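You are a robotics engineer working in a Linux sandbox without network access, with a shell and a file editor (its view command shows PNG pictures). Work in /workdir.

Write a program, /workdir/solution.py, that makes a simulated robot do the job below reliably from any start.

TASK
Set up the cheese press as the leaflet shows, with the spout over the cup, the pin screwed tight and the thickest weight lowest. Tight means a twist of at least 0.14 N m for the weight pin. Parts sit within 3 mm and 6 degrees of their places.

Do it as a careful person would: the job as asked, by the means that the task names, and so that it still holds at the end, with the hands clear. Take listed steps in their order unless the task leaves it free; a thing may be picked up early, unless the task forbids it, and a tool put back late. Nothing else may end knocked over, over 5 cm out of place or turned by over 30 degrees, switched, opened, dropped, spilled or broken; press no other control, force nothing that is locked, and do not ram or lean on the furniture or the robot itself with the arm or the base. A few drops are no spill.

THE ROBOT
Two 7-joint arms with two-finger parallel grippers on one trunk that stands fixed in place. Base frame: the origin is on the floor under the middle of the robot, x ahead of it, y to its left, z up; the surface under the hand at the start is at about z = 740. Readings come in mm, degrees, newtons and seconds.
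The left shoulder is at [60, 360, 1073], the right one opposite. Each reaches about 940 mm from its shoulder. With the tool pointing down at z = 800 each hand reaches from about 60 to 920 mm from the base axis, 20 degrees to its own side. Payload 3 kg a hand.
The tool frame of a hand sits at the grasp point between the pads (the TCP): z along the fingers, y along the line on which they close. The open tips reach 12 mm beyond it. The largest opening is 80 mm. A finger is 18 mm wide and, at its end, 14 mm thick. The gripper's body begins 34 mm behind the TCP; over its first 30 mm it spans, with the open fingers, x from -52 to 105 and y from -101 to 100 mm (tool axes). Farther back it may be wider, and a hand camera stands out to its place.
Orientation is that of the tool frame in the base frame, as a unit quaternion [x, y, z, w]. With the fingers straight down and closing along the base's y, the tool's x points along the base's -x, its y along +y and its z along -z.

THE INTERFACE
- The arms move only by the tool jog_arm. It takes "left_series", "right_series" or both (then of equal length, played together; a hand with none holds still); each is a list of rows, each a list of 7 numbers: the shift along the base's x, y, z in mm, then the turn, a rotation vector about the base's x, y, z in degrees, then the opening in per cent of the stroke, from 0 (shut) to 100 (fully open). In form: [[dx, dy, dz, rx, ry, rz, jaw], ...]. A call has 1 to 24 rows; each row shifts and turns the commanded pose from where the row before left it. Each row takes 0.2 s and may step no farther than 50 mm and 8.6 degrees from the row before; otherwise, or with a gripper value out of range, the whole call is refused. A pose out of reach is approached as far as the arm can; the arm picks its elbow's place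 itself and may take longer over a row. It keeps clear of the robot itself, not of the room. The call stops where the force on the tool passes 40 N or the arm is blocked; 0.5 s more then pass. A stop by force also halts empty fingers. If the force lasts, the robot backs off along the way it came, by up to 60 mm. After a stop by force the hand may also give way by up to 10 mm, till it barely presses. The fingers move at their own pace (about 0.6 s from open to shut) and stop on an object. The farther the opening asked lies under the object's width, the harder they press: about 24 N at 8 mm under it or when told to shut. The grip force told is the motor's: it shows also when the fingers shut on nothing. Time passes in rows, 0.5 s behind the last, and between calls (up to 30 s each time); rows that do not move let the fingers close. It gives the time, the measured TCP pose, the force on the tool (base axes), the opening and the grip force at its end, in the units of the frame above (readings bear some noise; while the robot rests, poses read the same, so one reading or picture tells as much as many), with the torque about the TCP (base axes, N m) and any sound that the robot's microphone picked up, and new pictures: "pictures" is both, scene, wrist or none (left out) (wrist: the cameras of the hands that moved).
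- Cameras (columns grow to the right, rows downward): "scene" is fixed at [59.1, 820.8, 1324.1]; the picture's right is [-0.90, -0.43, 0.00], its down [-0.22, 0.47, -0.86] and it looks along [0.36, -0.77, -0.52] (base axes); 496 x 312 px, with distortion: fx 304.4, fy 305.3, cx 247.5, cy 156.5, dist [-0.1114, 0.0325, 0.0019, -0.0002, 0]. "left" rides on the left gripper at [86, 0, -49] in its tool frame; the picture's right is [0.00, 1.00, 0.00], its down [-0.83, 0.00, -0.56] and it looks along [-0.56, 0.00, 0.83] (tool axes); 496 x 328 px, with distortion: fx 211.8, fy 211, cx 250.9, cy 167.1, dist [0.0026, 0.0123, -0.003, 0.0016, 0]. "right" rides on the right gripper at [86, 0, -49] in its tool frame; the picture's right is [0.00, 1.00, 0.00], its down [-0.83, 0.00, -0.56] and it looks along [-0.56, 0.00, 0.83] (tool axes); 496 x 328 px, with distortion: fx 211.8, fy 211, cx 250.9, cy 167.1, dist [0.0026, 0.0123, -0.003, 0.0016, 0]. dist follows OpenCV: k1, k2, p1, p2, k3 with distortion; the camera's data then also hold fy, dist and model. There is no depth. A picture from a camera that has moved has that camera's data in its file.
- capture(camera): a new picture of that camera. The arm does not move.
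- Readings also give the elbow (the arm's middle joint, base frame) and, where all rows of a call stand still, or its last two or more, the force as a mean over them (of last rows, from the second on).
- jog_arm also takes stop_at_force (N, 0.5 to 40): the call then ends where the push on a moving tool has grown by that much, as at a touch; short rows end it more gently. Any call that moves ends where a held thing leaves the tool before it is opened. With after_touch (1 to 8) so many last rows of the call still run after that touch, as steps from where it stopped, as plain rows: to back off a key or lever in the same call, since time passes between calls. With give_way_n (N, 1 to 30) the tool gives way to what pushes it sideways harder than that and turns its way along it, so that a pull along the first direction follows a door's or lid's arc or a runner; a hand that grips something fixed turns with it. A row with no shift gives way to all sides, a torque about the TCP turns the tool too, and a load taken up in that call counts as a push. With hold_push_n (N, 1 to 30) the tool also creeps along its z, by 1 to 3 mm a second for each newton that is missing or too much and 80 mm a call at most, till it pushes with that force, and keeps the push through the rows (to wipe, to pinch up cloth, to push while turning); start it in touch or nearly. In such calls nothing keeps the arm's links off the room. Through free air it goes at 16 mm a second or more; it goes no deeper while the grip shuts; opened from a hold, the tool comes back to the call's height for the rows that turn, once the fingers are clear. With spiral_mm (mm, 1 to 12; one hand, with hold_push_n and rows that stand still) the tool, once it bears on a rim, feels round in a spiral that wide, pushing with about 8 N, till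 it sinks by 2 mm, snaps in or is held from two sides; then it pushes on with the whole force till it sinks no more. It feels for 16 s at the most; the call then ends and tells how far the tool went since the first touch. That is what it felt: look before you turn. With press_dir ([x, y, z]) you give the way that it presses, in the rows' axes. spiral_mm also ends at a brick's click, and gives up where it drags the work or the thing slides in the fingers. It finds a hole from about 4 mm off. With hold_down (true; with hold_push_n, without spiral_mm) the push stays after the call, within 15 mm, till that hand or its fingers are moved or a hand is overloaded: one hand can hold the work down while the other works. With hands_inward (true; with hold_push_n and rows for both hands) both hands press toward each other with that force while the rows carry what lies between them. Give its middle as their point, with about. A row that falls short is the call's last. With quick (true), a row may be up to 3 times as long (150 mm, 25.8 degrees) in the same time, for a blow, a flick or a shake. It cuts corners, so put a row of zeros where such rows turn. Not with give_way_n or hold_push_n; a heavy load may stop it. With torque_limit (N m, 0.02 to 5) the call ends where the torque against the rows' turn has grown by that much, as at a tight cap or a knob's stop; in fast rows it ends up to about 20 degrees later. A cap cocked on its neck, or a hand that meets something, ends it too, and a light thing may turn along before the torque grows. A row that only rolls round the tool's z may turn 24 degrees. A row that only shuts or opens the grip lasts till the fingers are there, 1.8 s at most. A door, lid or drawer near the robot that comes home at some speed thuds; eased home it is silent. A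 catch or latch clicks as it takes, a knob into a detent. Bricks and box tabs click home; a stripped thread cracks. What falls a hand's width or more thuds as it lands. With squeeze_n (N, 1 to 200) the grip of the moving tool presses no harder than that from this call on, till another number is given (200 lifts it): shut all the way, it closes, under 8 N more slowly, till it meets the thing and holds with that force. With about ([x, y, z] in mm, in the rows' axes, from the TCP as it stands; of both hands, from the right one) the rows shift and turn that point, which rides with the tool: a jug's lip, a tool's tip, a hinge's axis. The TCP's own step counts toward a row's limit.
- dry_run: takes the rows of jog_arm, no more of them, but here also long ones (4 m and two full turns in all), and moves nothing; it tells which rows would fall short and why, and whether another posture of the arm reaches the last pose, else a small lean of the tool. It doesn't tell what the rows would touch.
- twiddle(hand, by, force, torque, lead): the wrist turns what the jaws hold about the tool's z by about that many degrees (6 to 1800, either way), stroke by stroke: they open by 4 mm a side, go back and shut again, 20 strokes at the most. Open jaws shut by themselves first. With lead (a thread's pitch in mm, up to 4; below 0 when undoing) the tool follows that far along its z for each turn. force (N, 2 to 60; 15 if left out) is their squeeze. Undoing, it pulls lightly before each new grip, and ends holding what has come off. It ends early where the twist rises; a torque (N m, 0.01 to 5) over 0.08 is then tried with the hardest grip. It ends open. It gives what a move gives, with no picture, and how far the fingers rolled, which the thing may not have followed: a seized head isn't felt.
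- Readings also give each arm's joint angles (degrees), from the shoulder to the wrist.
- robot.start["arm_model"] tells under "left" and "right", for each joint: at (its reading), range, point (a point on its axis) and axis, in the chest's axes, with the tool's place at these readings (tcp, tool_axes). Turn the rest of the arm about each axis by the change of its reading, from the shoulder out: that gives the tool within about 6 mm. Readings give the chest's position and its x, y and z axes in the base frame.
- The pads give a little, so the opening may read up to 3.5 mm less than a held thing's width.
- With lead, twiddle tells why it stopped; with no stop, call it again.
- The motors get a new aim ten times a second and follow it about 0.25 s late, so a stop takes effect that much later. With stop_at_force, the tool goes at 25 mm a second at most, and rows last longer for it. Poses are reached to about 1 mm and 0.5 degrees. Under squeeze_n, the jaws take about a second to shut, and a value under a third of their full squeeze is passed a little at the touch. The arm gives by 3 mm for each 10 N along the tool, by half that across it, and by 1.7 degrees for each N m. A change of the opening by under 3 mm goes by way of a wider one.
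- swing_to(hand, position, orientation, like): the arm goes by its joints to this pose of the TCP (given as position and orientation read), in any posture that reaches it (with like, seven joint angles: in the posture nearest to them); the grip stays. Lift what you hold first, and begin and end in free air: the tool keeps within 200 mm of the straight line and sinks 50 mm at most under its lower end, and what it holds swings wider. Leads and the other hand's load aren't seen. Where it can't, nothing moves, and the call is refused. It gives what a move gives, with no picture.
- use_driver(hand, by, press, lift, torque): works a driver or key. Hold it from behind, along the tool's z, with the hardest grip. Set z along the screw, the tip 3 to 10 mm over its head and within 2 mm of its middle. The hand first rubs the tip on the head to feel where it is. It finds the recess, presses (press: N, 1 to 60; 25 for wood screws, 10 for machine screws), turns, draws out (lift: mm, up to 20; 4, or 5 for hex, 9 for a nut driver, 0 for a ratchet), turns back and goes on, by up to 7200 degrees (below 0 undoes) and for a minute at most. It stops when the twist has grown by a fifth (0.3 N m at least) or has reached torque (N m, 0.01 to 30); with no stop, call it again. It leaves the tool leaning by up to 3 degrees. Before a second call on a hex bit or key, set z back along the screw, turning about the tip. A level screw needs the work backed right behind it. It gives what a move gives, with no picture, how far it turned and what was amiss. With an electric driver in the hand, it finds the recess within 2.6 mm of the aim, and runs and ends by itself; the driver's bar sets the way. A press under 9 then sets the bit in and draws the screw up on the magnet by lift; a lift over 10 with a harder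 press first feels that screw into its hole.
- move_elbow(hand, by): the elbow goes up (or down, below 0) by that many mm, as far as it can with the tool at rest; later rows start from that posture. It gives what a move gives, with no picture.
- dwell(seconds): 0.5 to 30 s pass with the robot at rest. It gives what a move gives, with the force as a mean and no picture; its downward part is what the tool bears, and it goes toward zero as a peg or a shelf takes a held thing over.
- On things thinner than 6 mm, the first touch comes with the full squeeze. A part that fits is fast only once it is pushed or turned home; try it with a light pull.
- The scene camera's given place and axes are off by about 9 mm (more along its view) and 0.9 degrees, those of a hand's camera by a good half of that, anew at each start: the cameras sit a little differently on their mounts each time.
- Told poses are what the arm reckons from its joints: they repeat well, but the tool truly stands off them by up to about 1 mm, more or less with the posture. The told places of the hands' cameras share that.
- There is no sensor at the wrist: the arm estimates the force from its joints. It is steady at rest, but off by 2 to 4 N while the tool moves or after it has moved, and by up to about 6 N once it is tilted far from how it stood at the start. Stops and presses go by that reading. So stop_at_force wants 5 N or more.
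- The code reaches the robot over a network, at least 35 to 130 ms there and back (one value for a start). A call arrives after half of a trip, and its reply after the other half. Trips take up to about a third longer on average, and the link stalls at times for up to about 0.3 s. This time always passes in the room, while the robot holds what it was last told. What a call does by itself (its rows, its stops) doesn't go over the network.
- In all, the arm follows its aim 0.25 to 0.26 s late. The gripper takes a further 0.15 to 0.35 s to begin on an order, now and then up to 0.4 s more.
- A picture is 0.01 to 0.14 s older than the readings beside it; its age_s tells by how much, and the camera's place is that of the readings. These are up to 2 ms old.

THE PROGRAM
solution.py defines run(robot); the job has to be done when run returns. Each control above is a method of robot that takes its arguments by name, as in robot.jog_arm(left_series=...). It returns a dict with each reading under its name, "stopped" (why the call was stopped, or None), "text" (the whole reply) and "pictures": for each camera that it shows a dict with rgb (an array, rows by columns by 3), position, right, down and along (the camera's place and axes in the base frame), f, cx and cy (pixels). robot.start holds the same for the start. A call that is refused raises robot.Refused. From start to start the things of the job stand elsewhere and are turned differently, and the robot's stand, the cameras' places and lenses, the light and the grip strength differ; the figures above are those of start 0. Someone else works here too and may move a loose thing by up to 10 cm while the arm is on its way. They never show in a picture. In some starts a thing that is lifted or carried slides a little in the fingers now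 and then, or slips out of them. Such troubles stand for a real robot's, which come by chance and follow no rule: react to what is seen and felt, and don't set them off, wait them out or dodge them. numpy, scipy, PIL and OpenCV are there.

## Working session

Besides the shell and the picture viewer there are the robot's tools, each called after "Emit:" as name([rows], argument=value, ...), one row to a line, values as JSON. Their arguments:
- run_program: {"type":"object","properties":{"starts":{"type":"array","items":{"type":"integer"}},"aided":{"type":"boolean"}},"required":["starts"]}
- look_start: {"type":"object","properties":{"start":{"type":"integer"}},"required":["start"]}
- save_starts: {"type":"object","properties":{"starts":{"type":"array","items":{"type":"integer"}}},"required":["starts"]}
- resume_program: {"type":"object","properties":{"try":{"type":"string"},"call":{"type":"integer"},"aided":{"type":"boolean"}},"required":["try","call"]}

Start 0 reads:
time: 0.0
left_position: [503.8, 141.3, 1037.7]
left_orientation: [0.001, 1.0, 0.001, 0.0]
left_force: [0.0, 0.0, 0.0]
left_torque: [0.0, 0.0, 0.0]
left_finger_gap: 80.0
left_grasp_force: 0.1
left_joint angles: [20.8, -6.8, 5.4, 131.6, 0.7, 55.1, 25.7]
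left_elbow: [98.1, 337.2, 1397.0]
right_position: [517.6, -309.9, 1097.4]
right_orientation: [-0.002, 1.0, 0.0, 0.0]
right_force: [0.0, 0.0, 0.0]
right_torque: [0.0, 0.0, 0.0]
right_finger_gap: 80.0
right_grasp_force: 0.1
right_joint angles: [1.0, -16.2, 4.9, 132.3, 1.5, 63.9, 4.9]
right_elbow: [51.1, -353.1, 1399.1]
chest position: [-0.1, 0.1, 1072.9]
chest axes: [[1.0, 0.0004, 0.0], [-0.0004, 1.0, 0.0], [0.0, 0.0, 1.0]]
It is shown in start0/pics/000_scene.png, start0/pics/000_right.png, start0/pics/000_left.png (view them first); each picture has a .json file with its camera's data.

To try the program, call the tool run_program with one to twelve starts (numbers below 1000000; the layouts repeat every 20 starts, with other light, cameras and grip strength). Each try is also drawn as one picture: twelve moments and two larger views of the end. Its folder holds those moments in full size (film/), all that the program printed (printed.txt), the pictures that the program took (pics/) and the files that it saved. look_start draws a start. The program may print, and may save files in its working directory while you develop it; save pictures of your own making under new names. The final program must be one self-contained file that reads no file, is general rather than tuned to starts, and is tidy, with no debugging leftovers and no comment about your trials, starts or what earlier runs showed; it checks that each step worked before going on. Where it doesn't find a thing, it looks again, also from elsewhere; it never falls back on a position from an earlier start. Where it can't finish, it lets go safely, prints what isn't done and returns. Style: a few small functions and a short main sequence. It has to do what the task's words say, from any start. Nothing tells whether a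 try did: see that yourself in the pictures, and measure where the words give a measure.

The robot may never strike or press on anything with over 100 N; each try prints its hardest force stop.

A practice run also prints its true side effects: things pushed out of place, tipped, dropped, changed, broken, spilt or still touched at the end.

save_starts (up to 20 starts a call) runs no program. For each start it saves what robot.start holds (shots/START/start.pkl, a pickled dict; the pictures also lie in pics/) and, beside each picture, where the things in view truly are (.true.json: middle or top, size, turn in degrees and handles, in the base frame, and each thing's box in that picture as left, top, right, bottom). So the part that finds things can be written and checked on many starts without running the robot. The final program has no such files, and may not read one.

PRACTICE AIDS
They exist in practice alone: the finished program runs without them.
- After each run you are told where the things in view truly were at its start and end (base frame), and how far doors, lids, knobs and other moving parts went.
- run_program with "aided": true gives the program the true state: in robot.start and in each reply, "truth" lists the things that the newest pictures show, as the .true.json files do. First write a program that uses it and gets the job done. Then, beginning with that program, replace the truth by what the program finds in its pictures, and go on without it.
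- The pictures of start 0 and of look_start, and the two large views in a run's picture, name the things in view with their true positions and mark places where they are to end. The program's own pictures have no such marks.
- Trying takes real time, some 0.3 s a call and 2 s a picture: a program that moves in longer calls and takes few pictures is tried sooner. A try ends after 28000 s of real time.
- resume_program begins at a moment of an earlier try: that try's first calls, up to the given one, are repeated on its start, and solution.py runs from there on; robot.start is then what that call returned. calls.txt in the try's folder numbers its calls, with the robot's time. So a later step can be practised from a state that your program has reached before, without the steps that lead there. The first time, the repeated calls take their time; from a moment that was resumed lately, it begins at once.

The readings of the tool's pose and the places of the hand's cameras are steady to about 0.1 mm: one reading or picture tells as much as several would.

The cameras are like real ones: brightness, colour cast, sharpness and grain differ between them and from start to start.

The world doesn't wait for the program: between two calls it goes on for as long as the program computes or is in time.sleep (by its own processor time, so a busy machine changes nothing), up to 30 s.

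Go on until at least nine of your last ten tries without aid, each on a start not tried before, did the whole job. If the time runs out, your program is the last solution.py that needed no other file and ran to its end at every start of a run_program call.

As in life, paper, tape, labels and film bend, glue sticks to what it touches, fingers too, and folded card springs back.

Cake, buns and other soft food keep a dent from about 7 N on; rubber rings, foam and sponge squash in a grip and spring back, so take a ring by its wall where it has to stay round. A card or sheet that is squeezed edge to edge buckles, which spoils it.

```bash
cd /workdir; ls -laR . | head -50; cat start0/pics/*.json; nproc; python3 -c "import cv2, scipy, numpy; print(cv2.__version__, scipy.__version__, numpy.__version__)"
```

```text
.:
total 16
drwxr-xr-x  4 agent agent 4096 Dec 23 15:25 .
drwxr-xr-x 22 root  root  4096 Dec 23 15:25 ..
drwxr-xr-x  2 agent agent 4096 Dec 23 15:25 pics
drwxr-xr-x  3 agent agent 4096 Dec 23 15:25 start0

./pics:
total 8
drwxr-xr-x 2 agent agent 4096 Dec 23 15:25 .
drwxr-xr-x 4 agent agent 4096 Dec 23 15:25 ..

./start0:
total 12
drwxr-xr-x 3 agent agent 4096 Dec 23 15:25 .
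drwxr-xr-x 4 agent agent 4096 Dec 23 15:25 ..
drwxr-xr-x 2 agent agent 4096 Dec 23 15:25 pics

./start0/pics:
total 756
drwxr-xr-x 2 agent agent   4096 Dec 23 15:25 .
drwxr-xr-x 3 agent agent   4096 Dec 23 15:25 ..
-rw-r--r-- 1 agent agent    270 Jan  1  1970 000_left.json
-rw-r--r-- 1 agent agent 216034 Jan  1  1970 000_left.png
-rw-r--r-- 1 agent agent    268 Jan  1  1970 000_right.json
-rw-r--r-- 1 agent agent 265843 Jan  1  1970 000_right.png
-rw-r--r-- 1 agent agent    275 Jan  1  1970 000_scene.json
-rw-r--r-- 1 agent agent 268270 Jan  1  1970 000_scene.png
{"position": [419.1, 141.2, 1087.1], "right": [0.0016, 1.0, 0.0016], "down": [0.8262, -0.0023, 0.5634], "along": [0.5634, 0.0005, -0.8262], "f": 211.8, "cx": 250.9, "cy": 167.1, "fy": 211.0, "dist": [0.0026, 0.0123, -0.003, 0.0016, 0], "model": "radial", "age_s": 0.042}{"position": [432.0, -310.7, 1146.3], "right": [-0.0025, 1.0, 0.0003], "down": [0.8265, 0.0019, 0.563], "along": [0.563, 0.0018, -0.8265], "f": 211.8, "cx": 250.9, "cy": 167.1, "fy": 211.0, "dist": [0.0026, 0.0123, -0.003, 0.0016, 0], "model": "radial", "age_s": 0.02}{"position": [59.1, 820.8, 1324.1], "right": [-0.9046, -0.4264, 0.0], "down": [-0.2205, 0.4678, -0.8559], "along": [0.3649, -0.7742, -0.5171], "f": 304.4, "cx": 247.5, "cy": 156.5, "fy": 305.3, "dist": [-0.1114, 0.0325, 0.0019, -0.0002, 0], "model": "radial", "age_s": 0.065}2
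4.12.0 1.16.1 2.3.5
```

View /workdir/start0/pics/000_scene.png

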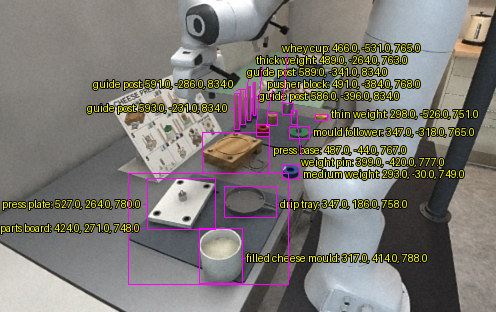

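View /workdir/start0/pics/000_right.png

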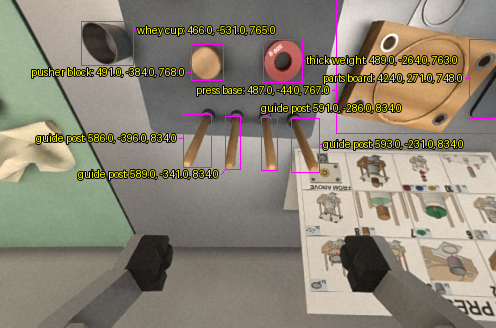

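View /workdir/start0/pics/000_left.png

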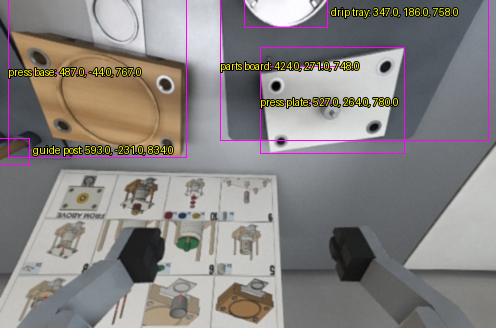

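Emit:
save_starts(starts=[0,1,2,3,4,5,6,7,8,9,10,11,12,13,14,15,16,17,18,19])

```text
shots/0: start.pkl, pics/000_scene.true.json, pics/000_right.true.json, pics/000_left.true.json
shots/1: start.pkl, pics/000_scene.true.json, pics/000_right.true.json, pics/000_left.true.json
shots/2: start.pkl, pics/000_scene.true.json, pics/000_right.true.json, pics/000_left.true.json
shots/3: start.pkl, pics/000_scene.true.json, pics/000_right.true.json, pics/000_left.true.json
shots/4: start.pkl, pics/000_scene.true.json, pics/000_right.true.json, pics/000_left.true.json
shots/5: start.pkl, pics/000_scene.true.json, pics/000_right.true.json, pics/000_left.true.json
shots/6: start.pkl, pics/000_scene.true.json, pics/000_right.true.json, pics/000_left.true.json
shots/7: start.pkl, pics/000_scene.true.json, pics/000_right.true.json, pics/000_left.true.json
shots/8: start.pkl, pics/000_scene.true.json, pics/000_right.true.json, pics/000_left.true.json
shots/9: start.pkl, pics/000_scene.true.json, pics/000_right.true.json, pics/000_left.true.json
shots/10: start.pkl, pics/000_scene.true.json, pics/000_right.true.json, pics/000_left.true.json
shots/11: start.pkl, pics/000_scene.true.json, pics/000_right.true.json, pics/000_left.true.json
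shots/12: start.pkl, pics/000_scene.true.json, pics/000_right.true.json, pics/000_left.true.json
shots/13: start.pkl, pics/000_scene.true.json, pics/000_right.true.json, pics/000_left.true.json
shots/14: start.pkl, pics/000_scene.true.json, pics/000_right.true.json, pics/000_left.true.json
shots/15: start.pkl, pics/000_scene.true.json, pics/000_right.true.json, pics/000_left.true.json
shots/16: start.pkl, pics/000_scene.true.json, pics/000_right.true.json, pics/000_left.true.json
shots/17: start.pkl, pics/000_scene.true.json, pics/000_right.true.json, pics/000_left.true.json
shots/18: start.pkl, pics/000_scene.true.json, pics/000_right.true.json, pics/000_left.true.json
shots/19: start.pkl, pics/000_scene.true.json, pics/000_right.true.json, pics/000_left.true.json
```

Emit:
look_start(start=1)

```text
time: 0.0
left_position: [519.5, 226.8, 1004.3]
left_orientation: [0.0, 1.0, 0.0, 0.0]
left_force: [0.0, 0.0, 0.0]
left_torque: [0.0, 0.0, 0.0]
left_finger_gap: 79.9
left_grasp_force: 0.0
left_joint angles: [11.4, -6.9, 4.8, 137.1, 0.8, 49.7, 15.6]
left_elbow: [100.9, 345.0, 1397.0]
right_position: [494.4, -269.0, 1080.2]
right_orientation: [-0.001, 1.0, -0.001, -0.001]
right_force: [0.0, 0.0, 0.0]
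right_torque: [0.0, 0.0, 0.0]
right_finger_gap: 79.9
right_grasp_force: 0.1
right_joint angles: [5.2, -18.4, 6.2, 136.8, 2.2, 61.5, 10.0]
right_elbow: [38.0, -353.1, 1399.1]
chest position: [-0.0, -0.2, 1073.0]
chest axes: [[1.0, 0.0004, 0.0], [-0.0004, 1.0, 0.0], [0.0, 0.0, 1.0]]
pictures: runs/002_start1/pics/000_scene.png, runs/002_start1/pics/000_right.png, runs/002_start1/pics/000_left.png
```

```bash
cd /workdir; ls -R shots/0; cat shots/0/pics/000_scene.true.json; echo; python3 -c "
import pickle
d=pickle.load(open('shots/0/start.pkl','rb'))
for k,v in d.items():
    if k=='pictures': print({a:list(b.keys()) for a,b in v.items()})
    else: print(k,v)
"
```

```text
shots/0:
pics
start.pkl

shots/0/pics:
000_left.json
000_left.png
000_left.true.json
000_right.json
000_right.png
000_right.true.json
000_scene.json
000_scene.png
000_scene.true.json
{"time_s": 0.0, "things": [{"name": "press base", "centre": [487.0, -44.0, 767.0], "size": [190.0, 205.0, 54.0], "yaw": -100.0, "tilt": 0, "foot_top_z": [740.0, 794.0], "box": [202, 132, 269, 173]}, {"name": "guide post", "centre": [593.0, -231.0, 834.0], "size": [14.0, 14.0, 172.0], "yaw": -92.0, "tilt": 0, "foot_top_z": [748.0, 920.0], "box": [234, 93, 239, 129]}, {"name": "guide post", "centre": [591.0, -286.0, 834.0], "size": [14.0, 14.0, 172.0], "yaw": -92.0, "tilt": 0, "foot_top_z": [748.0, 920.0], "box": [240, 89, 245, 124]}, {"name": "guide post", "centre": [589.0, -341.0, 834.0], "size": [14.0, 14.0, 172.0], "yaw": -92.0, "tilt": 0, "foot_top_z": [748.0, 920.0], "box": [247, 86, 250, 120]}, {"name": "guide post", "centre": [586.0, -396.0, 834.0], "size": [14.0, 14.0, 172.0], "yaw": -92.0, "tilt": 0, "foot_top_z": [748.0, 920.0], "box": [253, 82, 255, 115]}, {"name": "drip tray", "centre": [347.0, 186.0, 758.0], "size":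 [120.0, 156.0, 20.0], "yaw": -90.0, "tilt": 0, "foot_top_z": [748.0, 768.0], "box": [224, 186, 276, 217]}, {"name": "filled cheese mould", "centre": [317.0, 414.0, 788.0], "size": [94.0, 94.0, 80.0], "yaw": 135.0, "tilt": 0, "foot_top_z": [748.0, 828.0], "box": [199, 228, 242, 283]}, {"name": "mould follower", "centre": [347.0, -318.0, 765.0], "size": [84.0, 84.0, 34.0], "yaw": -14.0, "tilt": 0, "foot_top_z": [748.0, 782.0], "box": [289, 126, 309, 138]}, {"name": "pusher block", "centre": [491.0, -384.0, 768.0], "size": [46.0, 46.0, 40.0], "yaw": 163.0, "tilt": 0, "foot_top_z": [748.0, 788.0], "box": [267, 113, 277, 125]}, {"name": "press plate", "centre": [527.0, 264.0, 780.0], "size": [190.0, 128.0, 46.0], "yaw": -80.0, "tilt": 0, "foot_top_z": [757.0, 803.0], "box": [147, 178, 215, 229]}, {"name": "thick weight", "centre": [489.0, -264.0, 763.0], "size": [58.0, 58.0, 30.0], "yaw": -51.0, "tilt": 0, "foot_top_z": [748.0, 778.0], "box": [256, 124, 269, 136]}, {"name": "medium weight", "centre": [293.0, -30.0, 749.0], "size": [58.0, 58.0, 18.0], "yaw": 95.0, "tilt": 0, "foot_top_z": [740.0, 758.0], "box": [282, 164, 299, 179]}, {"name": "thin weight", "centre": [298.0, -526.0, 751.0], "size": [58.0, 58.0, 12.0], "yaw": 175.0, "tilt": 9, "foot_top_z": [740.0, 761.0], "box": [315, 114, 327, 120]}, {"name": "whey cup", "centre": [466.0, -531.0, 765.0], "size": [54.0, 54.0, 42.0], "yaw": -159.0, "tilt": 12, "foot_top_z": [737.0, 793.0], "box": [282, 103, 293, 114]}, {"name": "weight pin", "centre": [399.0, -420.0, 777.0], "size": [24.0, 24.0, 58.0], "yaw": 113.0, "tilt": 0, "foot_top_z": [748.0, 806.0], "box": [291, 110, 297, 124]}, {"name": "parts board", "centre": [424.0, 271.0, 748.0], "size": [330.0, 340.0, 17.0], "yaw": -90.0, "tilt": 0, "foot_top_z": [740.0, 757.0], "box":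 [128, 173, 288, 284]}]}
stopped None
text time: 0.0
left_position: [503.8, 141.3, 1037.7]
left_orientation: [0.001, 1.0, 0.001, 0.0]
left_force: [0.0, 0.0, 0.0]
left_torque: [0.0, 0.0, 0.0]
left_finger_gap: 80.0
left_grasp_force: 0.1
left_joint angles: [20.8, -6.8, 5.4, 131.6, 0.7, 55.1, 25.7]
left_elbow: [98.1, 337.2, 1397.0]
right_position: [517.6, -309.9, 1097.4]
right_orientation: [-0.002, 1.0, 0.0, 0.0]
right_force: [0.0, 0.0, 0.0]
right_torque: [0.0, 0.0, 0.0]
right_finger_gap: 80.0
right_grasp_force: 0.1
right_joint angles: [1.0, -16.2, 4.9, 132.3, 1.5, 63.9, 4.9]
right_elbow: [51.1, -353.1, 1399.1]
chest position: [-0.1, 0.1, 1072.9]
chest axes: [[1.0, 0.0004, 0.0], [-0.0004, 1.0, 0.0], [0.0, 0.0, 1.0]]
time 0.0
left_position [503.8, 141.3, 1037.7]
left_orientation [0.001, 1.0, 0.001, 0.0]
left_force [0.0, 0.0, 0.0]
left_torque [0.0, 0.0, 0.0]
left_finger_gap 80.0
left_grasp_force 0.1
left_joint angles [20.8, -6.8, 5.4, 131.6, 0.7, 55.1, 25.7]
left_elbow [98.1, 337.2, 1397.0]
right_position [517.6, -309.9, 1097.4]
right_orientation [-0.002, 1.0, 0.0, 0.0]
right_force [0.0, 0.0, 0.0]
right_torque [0.0, 0.0, 0.0]
right_finger_gap 80.0
right_grasp_force 0.1
right_joint angles [1.0, -16.2, 4.9, 132.3, 1.5, 63.9, 4.9]
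right_elbow [51.1, -353.1, 1399.1]
chest position [-0.1, 0.1, 1072.9]
chest axes [[1.0, 0.0004, 0.0], [-0.0004, 1.0, 0.0], [0.0, 0.0, 1.0]]
{'scene': ['position', 'right', 'down', 'along', 'f', 'cx', 'cy', 'fy', 'dist', 'model', 'age_s', 'rgb'], 'right': ['position', 'right', 'down', 'along', 'f', 'cx', 'cy', 'fy', 'dist', 'model', 'age_s', 'rgb'], 'left': ['position', 'right', 'down', 'along', 'f', 'cx', 'cy', 'fy', 'dist', 'model', 'age_s', 'rgb']}
arm_model {'left': {'at': [20.83, -6.81, 5.35, 131.64, 0.68, 55.13, 25.65], 'range': [[-164.0, 164.0], [-99.0, 99.0], [-164.0, 164.0], [6.0, 174.0], [-164.0, 164.0], [-33.0, 179.0], [-209.0, 119.0]], 'point': [[60.0, 360.0, 0.0], [60.0, 360.0, 0.0], [25.0, 373.3, 313.8], [98.5, 337.1, 323.5], [424.4, 179.0, 171.7], [424.4, 179.0, 171.7], [503.8, 140.9, 64.7]], 'axis': [[0.0, 0.0, -1.0], [0.3556, 0.9346, 0.0], [0.1108, -0.0421, -0.993], [0.4406, 0.8977, 0.011], [-0.7394, 0.3559, 0.5715], [0.4345, 0.9007, 0.0013], [-0.0007, -0.0011, 1.0]], 'slides': [False, False, False, False, False, False, False], 'tcp': [503.8, 141.0, -35.3], 'tool_axes': [[-1.0, 0.0018, -0.0007], [0.0018, 1.0, 0.0011], [0.0007, 0.0011, -1.0]]}, 'right': {'at': [0.98, -16.25, 4.88, 132.33, 1.51, 63.86, 4.87], 'range': [[-164.0, 164.0], [-99.0, 99.0], [-164.0, 164.0], [6.0, 174.0], [-164.0, 164.0], [-33.0, 179.0], [-209.0, 119.0]], 'point': [[60.0, -360.0, 0.0], [60.0, -360.0, 0.0], [-28.4, -361.5, 303.4], [50.4, -353.1, 326.4], [429.8, -317.8, 231.3], [429.8, -317.8, 231.3], [517.5, -310.1, 124.3]], 'axis': [[0.0, 0.0, 1.0], [-0.0171, 0.9999, 0.0], [-0.2798, -0.0048, 0.9601], [-0.0987, 0.9948, -0.0238], [0.8944, 0.0782, -0.4404], [-0.0871, 0.9962, -0.0001], [0.0001, -0.0001, -1.0]], 'slides': [False, False, False, False, False, False, False], 'tcp': [517.5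, -310.1, 24.3], 'tool_axes': [[-1.0, -0.0023, -0.0001], [-0.0023, 1.0, -0.0001], [0.0001, -0.0001, -1.0]]}}
```

View /workdir/runs/002_start1/pics/000_scene.png

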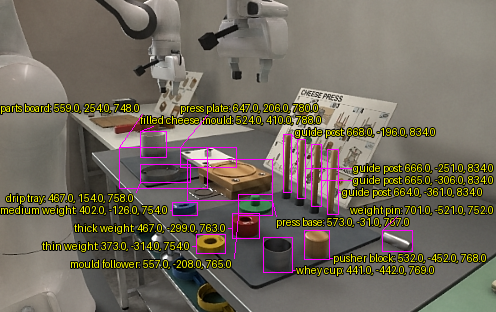

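```bash
cd /workdir; cat > survey.py <<'E'
import json,glob,pickle,numpy as np
from PIL import Image
for s in range(20):
    th={}
    for c in ['scene','left','right']:
        for t in json.load(open(f'shots/{s}/pics/000_{c}.true.json'))['things']:
            th[(t['name'],tuple(t['centre']))]=t
    d=pickle.load(open(f'shots/{s}/start.pkl','rb'))
    print('---',s,'scene',d['pictures']['scene']['position'],d['pictures']['scene']['f'],d['pictures']['scene']['rgb'].shape,'hand f',d['pictures']['left']['f'],d['pictures']['left']['rgb'].shape,d['left_position'],d['right_position'])
    for k,t in sorted(th.items()):
        print('  ',t['name'],t['centre'],t['size'],t['yaw'],t['tilt'],t['foot_top_z'], {a:b for a,b in t.items() if a not in('name','centre','size','yaw','tilt','foot_top_z','box')} or '')
for c in ['scene']:
  for part in range(2):
    W=Image.new('RGB',(496*3,312*4))
    for i in range(10):
        s=part*10+i
        d=pickle.load(open(f'shots/{s}/start.pkl','rb'))
        W.paste(Image.fromarray(d['pictures'][c]['rgb']),(496*(i%3),312*(i//3)))
    W.save(f'pics/sheet_{c}{part}.png')
E
python3 survey.py > survey.txt; head -120 survey.txt; grep -e --- survey.txt
```

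```text
--- 0 scene [  59.1  820.8 1324.1] 304.4 (312, 496, 3) hand f 211.8 (328, 496, 3) [503.8, 141.3, 1037.7] [517.6, -309.9, 1097.4]
   drip tray [347.0, 186.0, 758.0] [120.0, 156.0, 20.0] -90.0 0 [748.0, 768.0] 
   filled cheese mould [317.0, 414.0, 788.0] [94.0, 94.0, 80.0] 135.0 0 [748.0, 828.0] 
   guide post [586.0, -396.0, 834.0] [14.0, 14.0, 172.0] -92.0 0 [748.0, 920.0] 
   guide post [589.0, -341.0, 834.0] [14.0, 14.0, 172.0] -92.0 0 [748.0, 920.0] 
   guide post [591.0, -286.0, 834.0] [14.0, 14.0, 172.0] -92.0 0 [748.0, 920.0] 
   guide post [593.0, -231.0, 834.0] [14.0, 14.0, 172.0] -92.0 0 [748.0, 920.0] 
   medium weight [293.0, -30.0, 749.0] [58.0, 58.0, 18.0] 95.0 0 [740.0, 758.0] 
   mould follower [347.0, -318.0, 765.0] [84.0, 84.0, 34.0] -14.0 0 [748.0, 782.0] 
   parts board [424.0, 271.0, 748.0] [330.0, 340.0, 17.0] -90.0 0 [740.0, 757.0] 
   press base [487.0, -44.0, 767.0] [190.0, 205.0, 54.0] -100.0 0 [740.0, 794.0] 
   press plate [527.0, 264.0, 780.0] [190.0, 128.0, 46.0] -80.0 0 [757.0, 803.0] 
   pusher block [491.0, -384.0, 768.0] [46.0, 46.0, 40.0] 163.0 0 [748.0, 788.0] 
   thick weight [489.0, -264.0, 763.0] [58.0, 58.0, 30.0] -51.0 0 [748.0, 778.0] 
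   thin weight [298.0, -526.0, 751.0] [58.0, 58.0, 12.0] 175.0 9 [740.0, 761.0] 
   weight pin [399.0, -420.0, 777.0] [24.0, 24.0, 58.0] 113.0 0 [748.0, 806.0] 
   whey cup [466.0, -531.0, 765.0] [54.0, 54.0, 42.0] -159.0 12 [737.0, 793.0] 
--- 1 scene [  58.  -909.  1126.3] 375.5 (312, 496, 3) hand f 211.8 (328, 496, 3) [519.5, 226.8, 1004.3] [494.4, -269.0, 1080.2]
   drip tray [467.0, 154.0, 758.0] [120.0, 156.0, 20.0] 86.0 0 [748.0, 768.0] 
   filled cheese mould [524.0, 410.0, 788.0] [94.0, 94.0, 80.0] -156.0 0 [748.0, 828.0] 
   guide post [664.0, -361.0, 834.0] [14.0, 14.0, 172.0] -91.0 0 [748.0, 920.0] 
   guide post [665.0, -306.0, 834.0] [14.0, 14.0, 172.0] -91.0 0 [748.0, 920.0] 
   guide post [666.0, -251.0, 834.0] [14.0, 14.0, 172.0] -91.0 0 [748.0, 920.0] 
   guide post [668.0, -196.0, 834.0] [14.0, 14.0, 172.0] -91.0 0 [748.0, 920.0] 
   medium weight [402.0, -126.0, 754.0] [58.0, 58.0, 18.0] -104.0 10 [739.0, 769.0] 
   mould follower [557.0, -208.0, 765.0] [84.0, 84.0, 34.0] -91.0 0 [748.0, 782.0] 
   parts board [559.0, 254.0, 748.0] [330.0, 340.0, 17.0] -92.0 0 [740.0, 757.0] 
   press base [573.0, -31.0, 767.0] [190.0, 205.0, 54.0] -88.0 0 [740.0, 794.0] 
   press plate [647.0, 206.0, 780.0] [190.0, 128.0, 46.0] -92.0 0 [757.0, 803.0] 
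   pusher block [532.0, -452.0, 768.0] [46.0, 46.0, 40.0] -67.0 0 [748.0, 788.0] 
   thick weight [467.0, -299.0, 763.0] [58.0, 58.0, 30.0] -17.0 0 [748.0, 778.0] 
   thin weight [373.0, -314.0, 754.0] [58.0, 58.0, 12.0] 79.0 0 [748.0, 760.0] 
   weight pin [701.0, -521.0, 752.0] [24.0, 24.0, 58.0] -177.0 90 [735.0, 769.0] 
   whey cup [441.0, -442.0, 769.0] [54.0, 54.0, 42.0] -54.0 0 [748.0, 790.0] 
--- 2 scene [ 129.2 -891.5 1181.2] 376.7 (312, 496, 3) hand f 211.8 (328, 496, 3) [537.7, 424.0, 1083.8] [600.1, -137.6, 1003.5]
   drip tray [435.0, 293.0, 758.0] [120.0, 156.0, 20.0] 8.0 0 [748.0, 768.0] 
   filled cheese mould [413.0, 531.0, 788.0] [94.0, 94.0, 80.0] 26.0 0 [748.0, 828.0] 
   guide post [664.0, -258.0, 834.0] [14.0, 14.0, 172.0] -90.0 0 [748.0, 920.0] 
   guide post [665.0, -203.0, 834.0] [14.0, 14.0, 172.0] -90.0 0 [748.0, 920.0] 
   guide post [665.0, -148.0, 834.0] [14.0, 14.0, 172.0] -90.0 0 [748.0, 920.0] 
   guide post [665.0, -93.0, 834.0] [14.0, 14.0, 172.0] -90.0 0 [748.0, 920.0] 
   medium weight [481.0, -363.0, 757.0] [58.0, 58.0, 18.0] 156.0 0 [748.0, 766.0] 
   mould follower [528.0, -162.0, 765.0] [84.0, 84.0, 34.0] -81.0 0 [748.0, 782.0] 
   parts board [540.0, -213.0, 754.0] [330.0, 340.0, 28.0] -90.0 0 [740.0, 768.0] 
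   press base [587.0, 77.0, 767.0] [190.0, 205.0, 54.0] -87.0 0 [740.0, 794.0] 
   press plate [647.0, 430.0, 777.0] [190.0, 128.0, 46.0] 147.0 3 [748.0, 806.0] 
   pusher block [393.0, -342.0, 768.0] [46.0, 46.0, 40.0] 164.0 0 [748.0, 788.0] 
   thick weight [644.0, -456.0, 755.0] [58.0, 58.0, 30.0] -137.0 0 [740.0, 770.0] 
   thin weight [601.0, -304.0, 754.0] [58.0, 58.0, 12.0] -73.0 0 [748.0, 760.0] 
   weight pin [617.0, -218.0, 777.0] [24.0, 24.0, 58.0] -93.0 0 [748.0, 806.0] 
   whey cup [799.0, -237.0, 761.0] [54.0, 54.0, 42.0] 167.0 0 [740.0, 782.0] 
--- 3 scene [ 337.7 -954.7 1234.9] 364.6 (312, 496, 3) hand f 211.8 (328, 496, 3) [568.7, 165.1, 1024.1] [617.7, -315.8, 1101.0]
   drip tray [520.0, 180.0, 758.0] [120.0, 156.0, 20.0] 132.0 0 [748.0, 768.0] 
   filled cheese mould [494.0, 385.0, 788.0] [94.0, 94.0, 80.0] 121.0 0 [748.0, 828.0] 
   guide post [767.0, -367.0, 834.0] [14.0, 14.0, 172.0] -90.0 0 [748.0, 920.0] 
   guide post [767.0, -312.0, 834.0] [14.0, 14.0, 172.0] -90.0 0 [748.0, 920.0] 
   guide post [767.0, -257.0, 834.0] [14.0, 14.0, 172.0] -90.0 0 [748.0, 920.0] 
   guide post [767.0, -202.0, 834.0] [14.0, 14.0, 172.0] -90.0 0 [748.0, 920.0] 
   medium weight [483.0, -158.0, 756.0] [58.0, 58.0, 18.0] -108.0 15 [737.0, 775.0] 
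   mould follower [678.0, -239.0, 765.0] [84.0, 84.0, 34.0] 6.0 0 [748.0, 782.0] 
   parts board [642.0, 255.0, 748.0] [330.0, 340.0, 17.0] -94.0 0 [740.0, 757.0] 
   press base [668.0, -32.0, 767.0] [190.0, 205.0, 54.0] -90.0 0 [740.0, 794.0] 
   press plate [729.0, 203.0, 780.0] [190.0, 128.0, 46.0] -94.0 0 [757.0, 803.0] 
   pusher block [594.0, -502.0, 765.0] [46.0, 46.0, 40.0] 179.0 14 [740.0, 790.0] 
   thick weight [657.0, -344.0, 763.0] [58.0, 58.0, 30.0] -12.0 0 [748.0, 778.0] 
   thin weight [470.0, -384.0, 754.0] [58.0, 58.0, 12.0] 83.0 16 [739.0, 768.0] 
   weight pin [910.0, -439.0, 769.0] [24.0, 24.0, 58.0] -142.0 0 [740.0, 798.0] 
   whey cup [458.0, -291.0, 766.0] [54.0, 54.0, 42.0] -83.0 14 [738.0, 794.0] 
--- 4 scene [  53.7 -770.3 1257.7] 349.9 (312, 496, 3) hand f 211.8 (328, 496, 3) [557.9, 311.0, 1101.8] [523.7, -195.4, 1073.8]
   drip tray [559.0, 327.0, 758.0] [120.0, 156.0, 20.0] 66.0 0 [748.0, 768.0] 
   filled cheese mould [561.0, 503.0, 788.0] [94.0, 94.0, 80.0] 80.0 0 [748.0, 828.0] 
   guide post [767.0, -267.0, 834.0] [14.0, 14.0, 172.0] -90.0 0 [748.0, 920.0] 
   guide post [767.0, -212.0, 834.0] [14.0, 14.0, 172.0] -90.0 0 [748.0, 920.0] 
   guide post [767.0, -157.0, 834.0] [14.0, 14.0, 172.0] -90.0 0 [748.0, 920.0] 
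   guide post [767.0, -102.0, 834.0] [14.0, 14.0, 172.0] -90.0 0 [748.0, 920.0] 
   medium weight [555.0, -225.0, 757.0] [58.0, 58.0, 18.0] 31.0 0 [748.0, 766.0] 
   mould follower [657.0, -117.0, 765.0] [84.0, 84.0, 34.0] -90.0 0 [748.0, 782.0] 
   parts board [642.0, -222.0, 754.0] [330.0, 340.0, 28.0] -90.0 0 [740.0, 768.0] 
   press base [644.0, 55.0, 767.0] [190.0, 205.0, 54.0] -90.0 0 [740.0, 794.0] 
   press plate [755.0, 285.0, 780.0] [190.0, 128.0, 46.0] 83.0 0 [757.0, 803.0] 
   pusher block [724.0, -323.0, 768.0] [46.0, 46.0, 40.0] -32.0 0 [748.0, 788.0] 
   thick weight [567.0, -358.0, 763.0] [58.0, 58.0, 30.0] 148.0 0 [748.0, 778.0] 
   thin weight [474.0, -309.0, 754.0] [58.0, 58.0, 12.0] -174.0 0 [748.0, 760.0] 
   weight pin [693.0, -435.0, 769.0] [24.0, 24.0, 58.0] -27.0 0 [740.0, 798.0] 
   whey cup [809.0, -440.0, 761.0] [54.0, 54.0, 42.0] -20.0 0 [740.0, 782.0] 
--- 5 scene [ -106.  -1271.1  1225.8] 376.7 (312, 496, 3) hand f 211.8 (328, 496, 3) [659.6, 128.8, 1101.4] [528.5, -366.9, 1087.9]
   drip tray [500.0, 100.0, 758.0] [120.0, 156.0, 20.0] -88.0 0 [748.0, 768.0] 
   filled cheese mould [569.0, 310.0, 788.0] [94.0, 94.0, 80.0] 14.0 0 [748.0, 828.0] 
   guide post [706.0, -460.0, 834.0] [14.0, 14.0, 172.0] -90.0 0 [748.0, 920.0] 
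   guide post [706.0, -405.0, 834.0] [14.0, 14.0, 172.0] -90.0 0 [748.0, 920.0] 
   guide post [706.0, -350.0, 834.0] [14.0, 14.0, 172.0] -90.0 0 [748.0, 920.0] 
   guide post [706.0, -295.0, 834.0] [14.0, 14.0, 172.0] -90.0 0 [748.0, 920.0] 
   medium weight [467.0, -165.0, 749.0] [58.0, 58.0, 18.0] -41.0 0 [740.0, 758.0] 
   mould follower [607.0, -363.0, 765.0] [84.0, 84.0, 34.0] 93.0 0 [748.0, 782.0] 
   parts board [581.0, -415.0, 754.0] [330.0, 340.0, 28.0] -90.0 0 [740.0, 768.0] 
   press base [631.0, -122.0, 767.0] [190.0, 205.0, 54.0] -87.0 0 [740.0, 794.0] 
   press plate [666.0, 145.0, 780.0] [190.0, 128.0, 46.0] -88.0 0 [757.0, 803.0] 
   pusher block [842.0, -410.0, 760.0] [46.0, 46.0, 40.0] -133.0 0 [740.0, 780.0] 
   thick weight [496.0, -404.0, 763.0] [58.0, 58.0, 30.0] -132.0 0 [748.0, 778.0] 
   thin weight [553.0, -650.0, 746.0] [58.0, 58.0, 12.0] -39.0 0 [740.0, 752.0] 
   weight pin [821.0, -545.0, 769.0] [24.0, 24.0, 58.0] -159.0 0 [740.0, 798.0] 
   whey cup [613.0, -508.0, 769.0] [54.0, 54.0, 42.0] -108.0 0 [748.0, 790.0] 
--- 6 scene [  -87.7 -1024.6  1176.9] 375.8 (312, 496, 3) hand f 211.8 (328, 496, 3) [639.7, 37.1, 1101.0] [457.3, -301.9, 1088.7]
   drip tray [419.0, 91.0, 758.0] [120.0, 156.0, 20.0] -7.0 0 [748.0, 768.0] 
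   filled cheese mould [493.0, 310.0, 788.0] [94.0, 94.0, 80.0] -179.0 0 [748.0, 828.0] 
   guide post [617.0, -467.0, 834.0] [14.0, 14.0, 172.0] -90.0 0 [748.0, 920.0] 
   guide post [617.0, -412.0, 834.0] [14.0, 14.0, 172.0] -90.0 0 [748.0, 920.0] 
   guide post [617.0, -357.0, 834.0] [14.0, 14.0, 172.0] -90.0 0 [748.0, 920.0] 
   guide post [617.0, -302.0, 834.0] [14.0, 14.0, 172.0] -90.0 0 [748.0, 920.0] 
   medium weight [435.0, -401.0, 757.0] [58.0, 58.0, 18.0] 61.0 0 [748.0, 766.0] 
   mould follower [686.0, -648.0, 757.0] [84.0, 84.0, 34.0] 131.0 0 [740.0, 774.0] 
   parts board [492.0, -422.0, 754.0] [330.0, 340.0, 28.0] -90.0 0 [740.0, 768.0] 
   press base [470.0, -128.0, 767.0] [190.0, 205.0, 54.0] -1.0 0 [740.0, 794.0] 
   press plate [598.0, 144.0, 780.0] [190.0, 128.0, 46.0] -84.0 0 [757.0, 803.0] 
   pusher block [470.0, -284.0, 768.0] [46.0, 46.0, 40.0] 86.0 0 [748.0, 788.0] 
   thick weight [345.0, -499.0, 763.0] [58.0, 58.0, 30.0] 95.0 0 [748.0, 778.0] 
   thin weight [425.0, -648.0, 746.0] [58.0, 58.0, 12.0] 107.0 0 [740.0, 752.0] 
   weight pin [706.0, -425.0, 769.0] [24.0, 24.0, 58.0] -138.0 0 [740.0, 798.0] 
   whey cup [564.0, -387.0, 769.0] [54.0, 54.0, 42.0] -107.0 0 [748.0, 790.0] 
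--- 7 scene [  11.1  888.5 1203.4] 367.6 (312, 496, 3) hand f 211.8 (328, 496, 3) [614.3, 266.2, 1021.0] [489.3, -211.5, 1009.0]
--- 0 scene [  59.1  820.8 1324.1] 304.4 (312, 496, 3) hand f 211.8 (328, 496, 3) [503.8, 141.3, 1037.7] [517.6, -309.9, 1097.4]
--- 1 scene [  58.  -909.  1126.3] 375.5 (312, 496, 3) hand f 211.8 (328, 496, 3) [519.5, 226.8, 1004.3] [494.4, -269.0, 1080.2]
--- 2 scene [ 129.2 -891.5 1181.2] 376.7 (312, 496, 3) hand f 211.8 (328, 496, 3) [537.7, 424.0, 1083.8] [600.1, -137.6, 1003.5]
--- 3 scene [ 337.7 -954.7 1234.9] 364.6 (312, 496, 3) hand f 211.8 (328, 496, 3) [568.7, 165.1, 1024.1] [617.7, -315.8, 1101.0]
--- 4 scene [  53.7 -770.3 1257.7] 349.9 (312, 496, 3) hand f 211.8 (328, 496, 3) [557.9, 311.0, 1101.8] [523.7, -195.4, 1073.8]
--- 5 scene [ -106.  -1271.1  1225.8] 376.7 (312, 496, 3) hand f 211.8 (328, 496, 3) [659.6, 128.8, 1101.4] [528.5, -366.9, 1087.9]
--- 6 scene [  -87.7 -1024.6  1176.9] 375.8 (312, 496, 3) hand f 211.8 (328, 496, 3) [639.7, 37.1, 1101.0] [457.3, -301.9, 1088.7]
--- 7 scene [  11.1  888.5 1203.4] 367.6 (312, 496, 3) hand f 211.8 (328, 496, 3) [614.3, 266.2, 1021.0] [489.3, -211.5, 1009.0]
--- 8 scene [  558.4 -1001.5  1175.9] 356.5 (312, 496, 3) hand f 211.8 (328, 496, 3) [546.8, 220.3, 1038.3] [626.0, -276.7, 1009.3]
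--- 9 scene [   68.4 -1000.   1293.8] 350.0 (312, 496, 3) hand f 211.8 (328, 496, 3) [601.6, 155.4, 1049.9] [533.0, -398.4, 1088.9]
--- 10 scene [  38.9 -912.9 1277.1] 347.3 (312, 496, 3) hand f 211.8 (328, 496, 3) [550.4, 183.9, 1034.9] [473.5, -258.5, 1096.6]
--- 11 scene [ -12.9 -984.8 1154.6] 337.0 (312, 496, 3) hand f 211.8 (328, 496, 3) [599.8, 122.6, 1024.2] [568.1, -398.7, 1041.5]
--- 12 scene [  65.9  781.9 1299.5] 320.8 (312, 496, 3) hand f 211.8 (328, 496, 3) [599.2, 281.4, 1106.0] [571.2, -310.5, 1079.4]
--- 13 scene [  275.7 -1347.4  1243.9] 376.7 (312, 496, 3) hand f 211.8 (328, 496, 3) [508.3, 148.1, 1021.1] [462.1, -288.9, 1074.3]
--- 14 scene [  -94.8 -1293.2  1402.2] 376.7 (312, 496, 3) hand f 211.8 (328, 496, 3) [672.2, 171.9, 1003.0] [460.2, -323.1, 1097.1]
--- 15 scene [  48.  -991.9 1274.8] 315.8 (312, 496, 3) hand f 211.8 (328, 496, 3) [548.1, 121.0, 1087.3] [524.9, -370.1, 1032.5]
--- 16 scene [  365.5 -1088.2  1212.2] 355.7 (312, 496, 3) hand f 211.8 (328, 496, 3) [513.3, 246.8, 1004.0] [363.7, -649.7, 1043.4]
--- 17 scene [ 157.   800.1 1351.9] 307.3 (312, 496, 3) hand f 211.8 (328, 496, 3) [659.1, 106.2, 1070.3] [492.6, -262.0, 1043.7]
--- 18 scene [  275.4 -1043.7  1107.5] 364.5 (312, 496, 3) hand f 211.8 (328, 496, 3) [524.8, 298.0, 1083.6] [579.8, -180.5, 1060.0]
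--- 19 scene [  287.9 -1290.5  1291.6] 376.7 (312, 496, 3) hand f 211.8 (328, 496, 3) [549.7, 229.1, 1057.5] [513.2, -219.6, 1095.6]
```

View /workdir/pics/sheet_scene0.png

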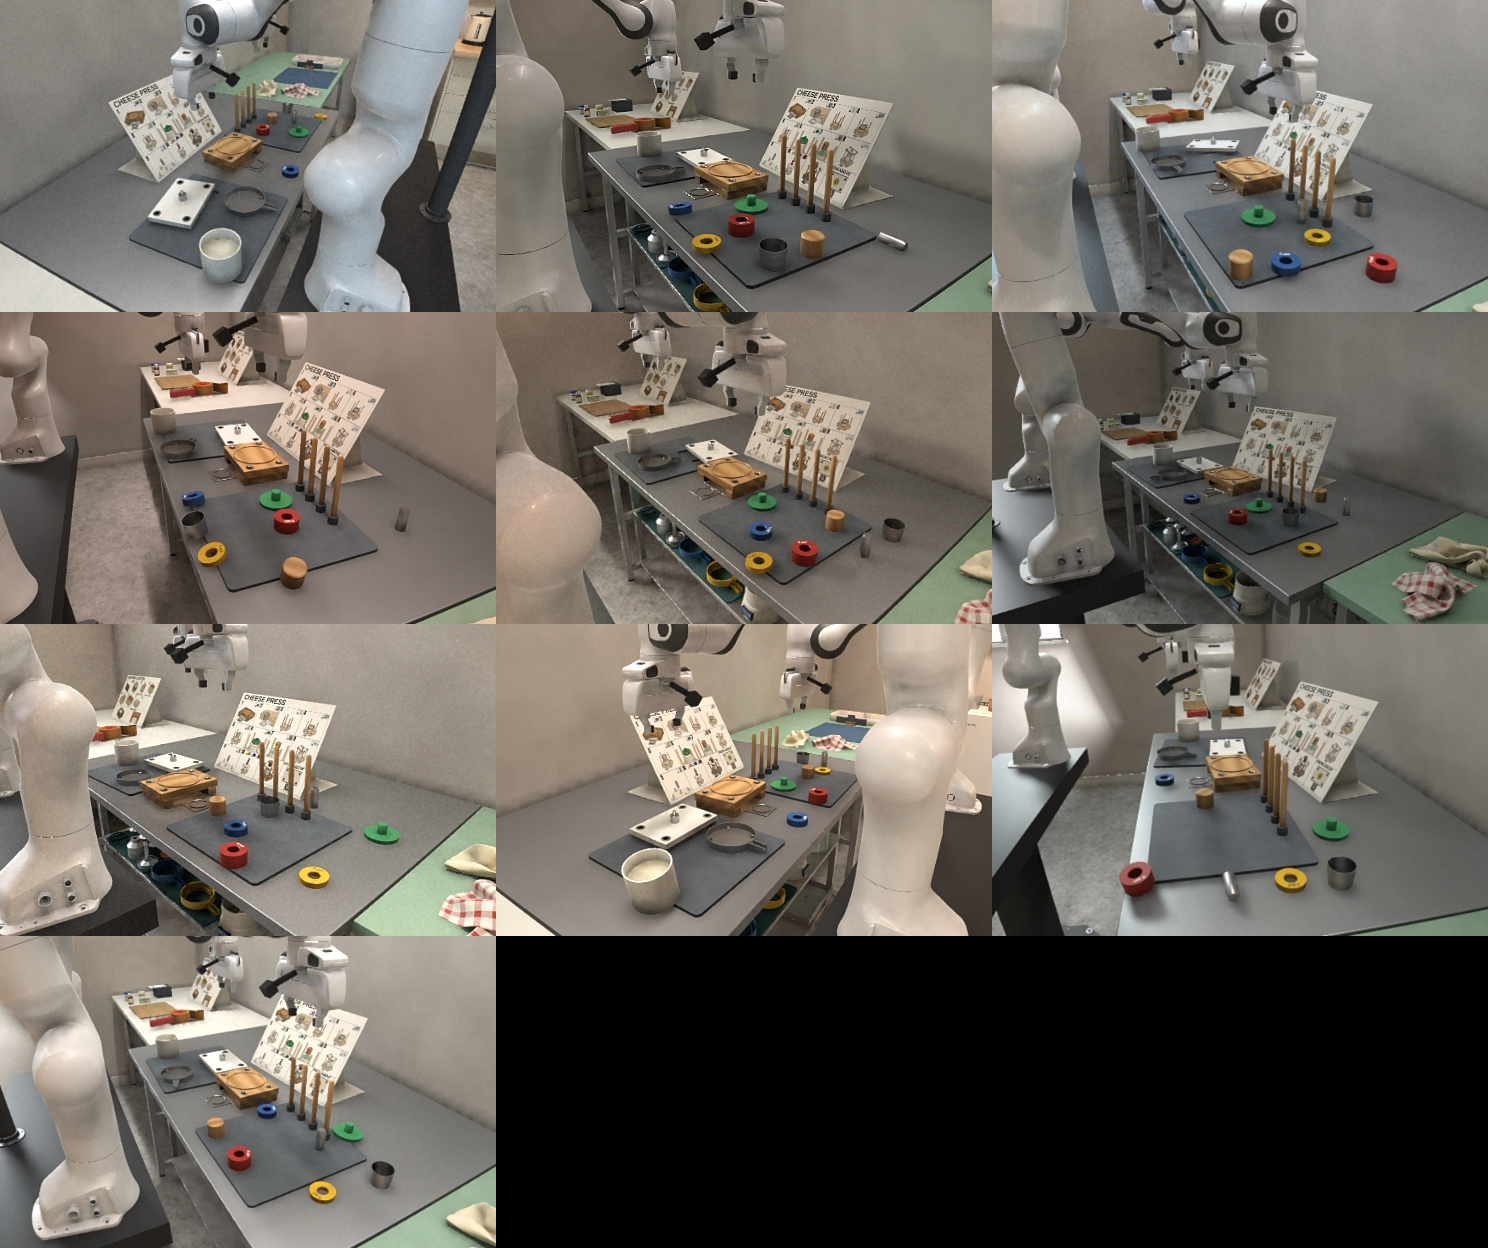

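```bash
cd /workdir; cat > survey2.py <<'E'
import json,glob,pickle,numpy as np
T={}
for s in range(20):
    th={}
    for c in ['scene','left','right']:
        for t in json.load(open(f'shots/{s}/pics/000_{c}.true.json'))['things']:
            th[(t['name'],tuple(t['centre']))]=t
    for k,t in sorted(th.items()): T.setdefault(t['name'],{}).setdefault(s,[]).append(t)
for n in T:
    print(n, {tuple(t['size']) for s in T[n] for t in T[n][s]})
    out=[]
    for s in range(20):
        if s not in T[n]: out.append(f'{s}:-'); continue
        ts=T[n][s] if n!='guide post' else [T[n][s][0]]
        for t in ts:
            c=t['centre']
            out.append(f"{s}:({c[0]:.0f},{c[1]:.0f},{c[2]:.0f})"+(f" y{t['yaw']:.0f}" if n in('press base','press plate','drip tray','parts board','guide post') else '')+(f" T{t['tilt']}" if t['tilt'] else ''))
    print('   ',' | '.join(out))
E
python3 survey2.py
```

```text
drip tray {(120.0, 156.0, 20.0)}
    0:(347,186,758) y-90 | 1:(467,154,758) y86 | 2:(435,293,758) y8 | 3:(520,180,758) y132 | 4:(559,327,758) y66 | 5:(500,100,758) y-88 | 6:(419,91,758) y-7 | 7:(430,231,758) y-93 | 8:(538,273,758) y57 | 9:(379,124,758) y-20 | 10:(413,186,758) y14 | 11:(407,138,758) y-94 | 12:(494,143,758) y88 | 13:(450,127,758) y49 | 14:(407,131,758) y-13 | 15:(339,98,758) y-88 | 16:(563,167,758) y-86 | 17:(329,178,758) y-102 | 18:(470,182,758) y-89 | 19:(534,254,758) y-85
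filled cheese mould {(94.0, 94.0, 80.0)}
    0:(317,414,788) | 1:(524,410,788) | 2:(413,531,788) | 3:(494,385,788) | 4:(561,503,788) | 5:(569,310,788) | 6:(493,310,788) | 7:(452,492,787) T9 | 8:(588,485,788) | 9:(416,364,788) | 10:(347,389,788) | 11:(406,383,788) | 12:(488,428,786) T8 | 13:(529,324,788) | 14:(333,306,788) | 15:(314,303,788) | 16:(578,352,788) | 17:(305,371,788) | 18:(402,330,788) | 19:(474,398,788)
guide post {(14.0, 14.0, 172.0)}
    0:(586,-396,834) y-92 | 1:(664,-361,834) y-91 | 2:(664,-258,834) y-90 | 3:(767,-367,834) y-90 | 4:(767,-267,834) y-90 | 5:(706,-460,834) y-90 | 6:(617,-467,834) y-90 | 7:(607,-307,834) y-90 | 8:(767,-317,834) y-90 | 9:(617,-417,834) y-90 | 10:(617,-367,834) y-90 | 11:(617,-417,834) y-90 | 12:(717,-367,834) y-90 | 13:(667,-417,834) y-90 | 14:(617,-417,834) y-90 | 15:(567,-467,834) y-90 | 16:(767,-367,834) y-90 | 17:(567,-417,834) y-90 | 18:(667,-367,834) y-90 | 19:(717,-317,834) y-90
medium weight {(58.0, 58.0, 18.0)}
    0:(293,-30,749) | 1:(402,-126,754) T10 | 2:(481,-363,757) | 3:(483,-158,756) T15 | 4:(555,-225,757) | 5:(467,-165,749) | 6:(435,-401,757) | 7:(359,40,749) | 8:(497,51,749) | 9:(543,-236,757) | 10:(369,-236,757) | 11:(540,-409,757) | 12:(432,-126,749) | 13:(592,-445,757) | 14:(422,-267,757) | 15:(286,-415,757) | 16:(509,-212,757) | 17:(415,-285,757) | 18:(532,-446,757) | 19:(577,-266,757)
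mould follower {(84.0, 84.0, 34.0)}
    0:(347,-318,765) | 1:(557,-208,765) | 2:(528,-162,765) | 3:(678,-239,765) | 4:(657,-117,765) | 5:(607,-363,765) | 6:(686,-648,757) | 7:(498,-156,765) | 8:(883,-322,757) | 9:(688,-430,762) T7 | 10:(694,-373,761) T7 | 11:(361,-96,757) | 12:(630,-315,765) | 13:(557,-267,765) | 14:(330,-474,765) | 15:(489,-320,765) | 16:(892,-349,757) | 17:(679,-414,757) | 18:(404,-196,765) | 19:(607,-167,765)
parts board {(330.0, 340.0, 28.0), (330.0, 340.0, 17.0)}
    0:(424,271,748) y-90 | 1:(559,254,748) y-92 | 2:(540,-213,754) y-90 | 3:(642,255,748) y-94 | 4:(642,-222,754) y-90 | 5:(581,-415,754) y-90 | 6:(492,-422,754) y-90 | 7:(483,-261,754) y-90 | 8:(642,-272,754) y-90 | 9:(485,202,748) y-92 | 10:(492,258,748) y-90 | 11:(492,-372,754) y-90 | 12:(592,-322,754) y-90 | 13:(542,208,748) y-90 | 14:(493,227,748) y-84 | 15:(442,-422,754) y-90 | 16:(634,257,748) y-86 | 17:- | 18:(546,281,748) y-89 | 19:(605,345,748) y-85
press base {(190.0, 205.0, 54.0)}
    0:(487,-44,767) y-100 | 1:(573,-31,767) y-88 | 2:(587,77,767) y-87 | 3:(668,-32,767) y-90 | 4:(644,55,767) y-90 | 5:(631,-122,767) y-87 | 6:(470,-128,767) y-1 | 7:(549,26,767) y-88 | 8:(670,32,767) y-87 | 9:(518,-82,767) y-90 | 10:(432,-31,767) y-177 | 11:(537,-88,767) y-87 | 12:(618,-32,767) y-90 | 13:(568,-82,767) y-90 | 14:(518,-77,767) y-94 | 15:(481,-117,767) y-94 | 16:(668,-32,767) y-90 | 17:(463,-82,767) y-90 | 18:(600,-9,767) y-92 | 19:(594,27,767) y-89
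press plate {(190.0, 128.0, 46.0)}
    0:(527,264,780) y-80 | 1:(647,206,780) y-92 | 2:(647,430,777) y147 T3 | 3:(729,203,780) y-94 | 4:(755,285,780) y83 | 5:(666,145,780) y-88 | 6:(598,144,780) y-84 | 7:(600,264,780) y-93 | 8:(724,278,780) y-96 | 9:(573,155,780) y-92 | 10:(602,301,778) y81 T4 | 11:(607,270,777) y-89 T3 | 12:(665,200,780) y-91 | 13:(673,154,780) y-91 | 14:(587,192,780) y-84 | 15:(593,198,780) y-8 T6 | 16:(789,280,779) y-179 T10 | 17:(549,172,780) y85 | 18:(636,237,780) y-89 | 19:(696,426,776) y174 T5
pusher block {(46.0, 46.0, 40.0)}
    0:(491,-384,768) | 1:(532,-452,768) | 2:(393,-342,768) | 3:(594,-502,765) T14 | 4:(724,-323,768) | 5:(842,-410,760) | 6:(470,-284,768) | 7:(470,-293,768) | 8:(607,-144,768) | 9:(367,-261,768) | 10:(481,-557,760) | 11:(347,-347,768) | 12:(694,-567,760) | 13:(497,-568,760) | 14:(355,-35,760) | 15:(379,-408,768) | 16:(659,-281,768) | 17:(514,-302,768) | 18:(481,-549,760) | 19:(569,-487,760)
thick weight {(58.0, 58.0, 30.0)}
    0:(489,-264,763) | 1:(467,-299,763) | 2:(644,-456,755) | 3:(657,-344,763) | 4:(567,-358,763) | 5:(496,-404,763) | 6:(345,-499,763) | 7:(362,-117,763) | 8:(459,-441,760) T11 | 9:(368,-401,763) | 10:(324,-443,763) | 11:(341,-247,763) | 12:(449,-464,763) | 13:(411,-462,763) | 14:(445,-558,760) T10 | 15:(496,-485,763) | 16:(524,-539,755) | 17:(360,-504,763) | 18:(405,-401,763) | 19:(696,-483,755)
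thin weight {(58.0, 58.0, 12.0)}
    0:(298,-526,751) T9 | 1:(373,-314,754) | 2:(601,-304,754) | 3:(470,-384,754) T16 | 4:(474,-309,754) | 5:(553,-650,746) | 6:(425,-648,746) | 7:(442,-371,754) | 8:(738,-478,746) | 9:(485,-574,746) | 10:(430,-360,754) | 11:(391,-624,746) | 12:(825,-327,746) | 13:(437,-372,754) | 14:(439,-454,754) | 15:(279,-218,746) | 16:(584,-307,754) | 17:(466,-466,754) | 18:(424,-64,746) | 19:(426,-292,754)
weight pin {(24.0, 24.0, 58.0)}
    0:(399,-420,777) | 1:(701,-521,752) T90 | 2:(617,-218,777) | 3:(910,-439,769) | 4:(693,-435,769) | 5:(821,-545,769) | 6:(706,-425,769) | 7:(476,-477,769) | 8:(626,-482,752) T90 | 9:(576,-446,777) | 10:(706,-489,769) | 11:(710,-332,769) | 12:(751,-116,769) | 13:(499,-350,777) | 14:(534,-617,769) | 15:(334,-623,769) | 16:(723,-162,777) | 17:(260,-510,769) | 18:(553,-375,777) | 19:(638,-383,777)
whey cup {(54.0, 54.0, 42.0)}
    0:(466,-531,765) T12 | 1:(441,-442,769) | 2:(799,-237,761) | 3:(458,-291,766) T14 | 4:(809,-440,761) | 5:(613,-508,769) | 6:(564,-387,769) | 7:(560,-454,761) | 8:(828,-496,761) | 9:(626,-609,761) | 10:(596,-452,769) | 11:(790,-367,761) | 12:(840,-429,761) | 13:(585,-557,765) T12 | 14:(339,-257,769) | 15:(495,-596,767) T18 | 16:(694,-556,761) | 17:(423,-607,761) | 18:(767,-472,761) | 19:(541,-415,769)
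leaflet {(420.0, 193.0, 265.0)}
    0:- | 1:- | 2:- | 3:- | 4:- | 5:- | 6:- | 7:- | 8:- | 9:- | 10:- | 11:- | 12:- | 13:- | 14:- | 15:- | 16:- | 17:(761,-61,873) | 18:- | 19:-
```

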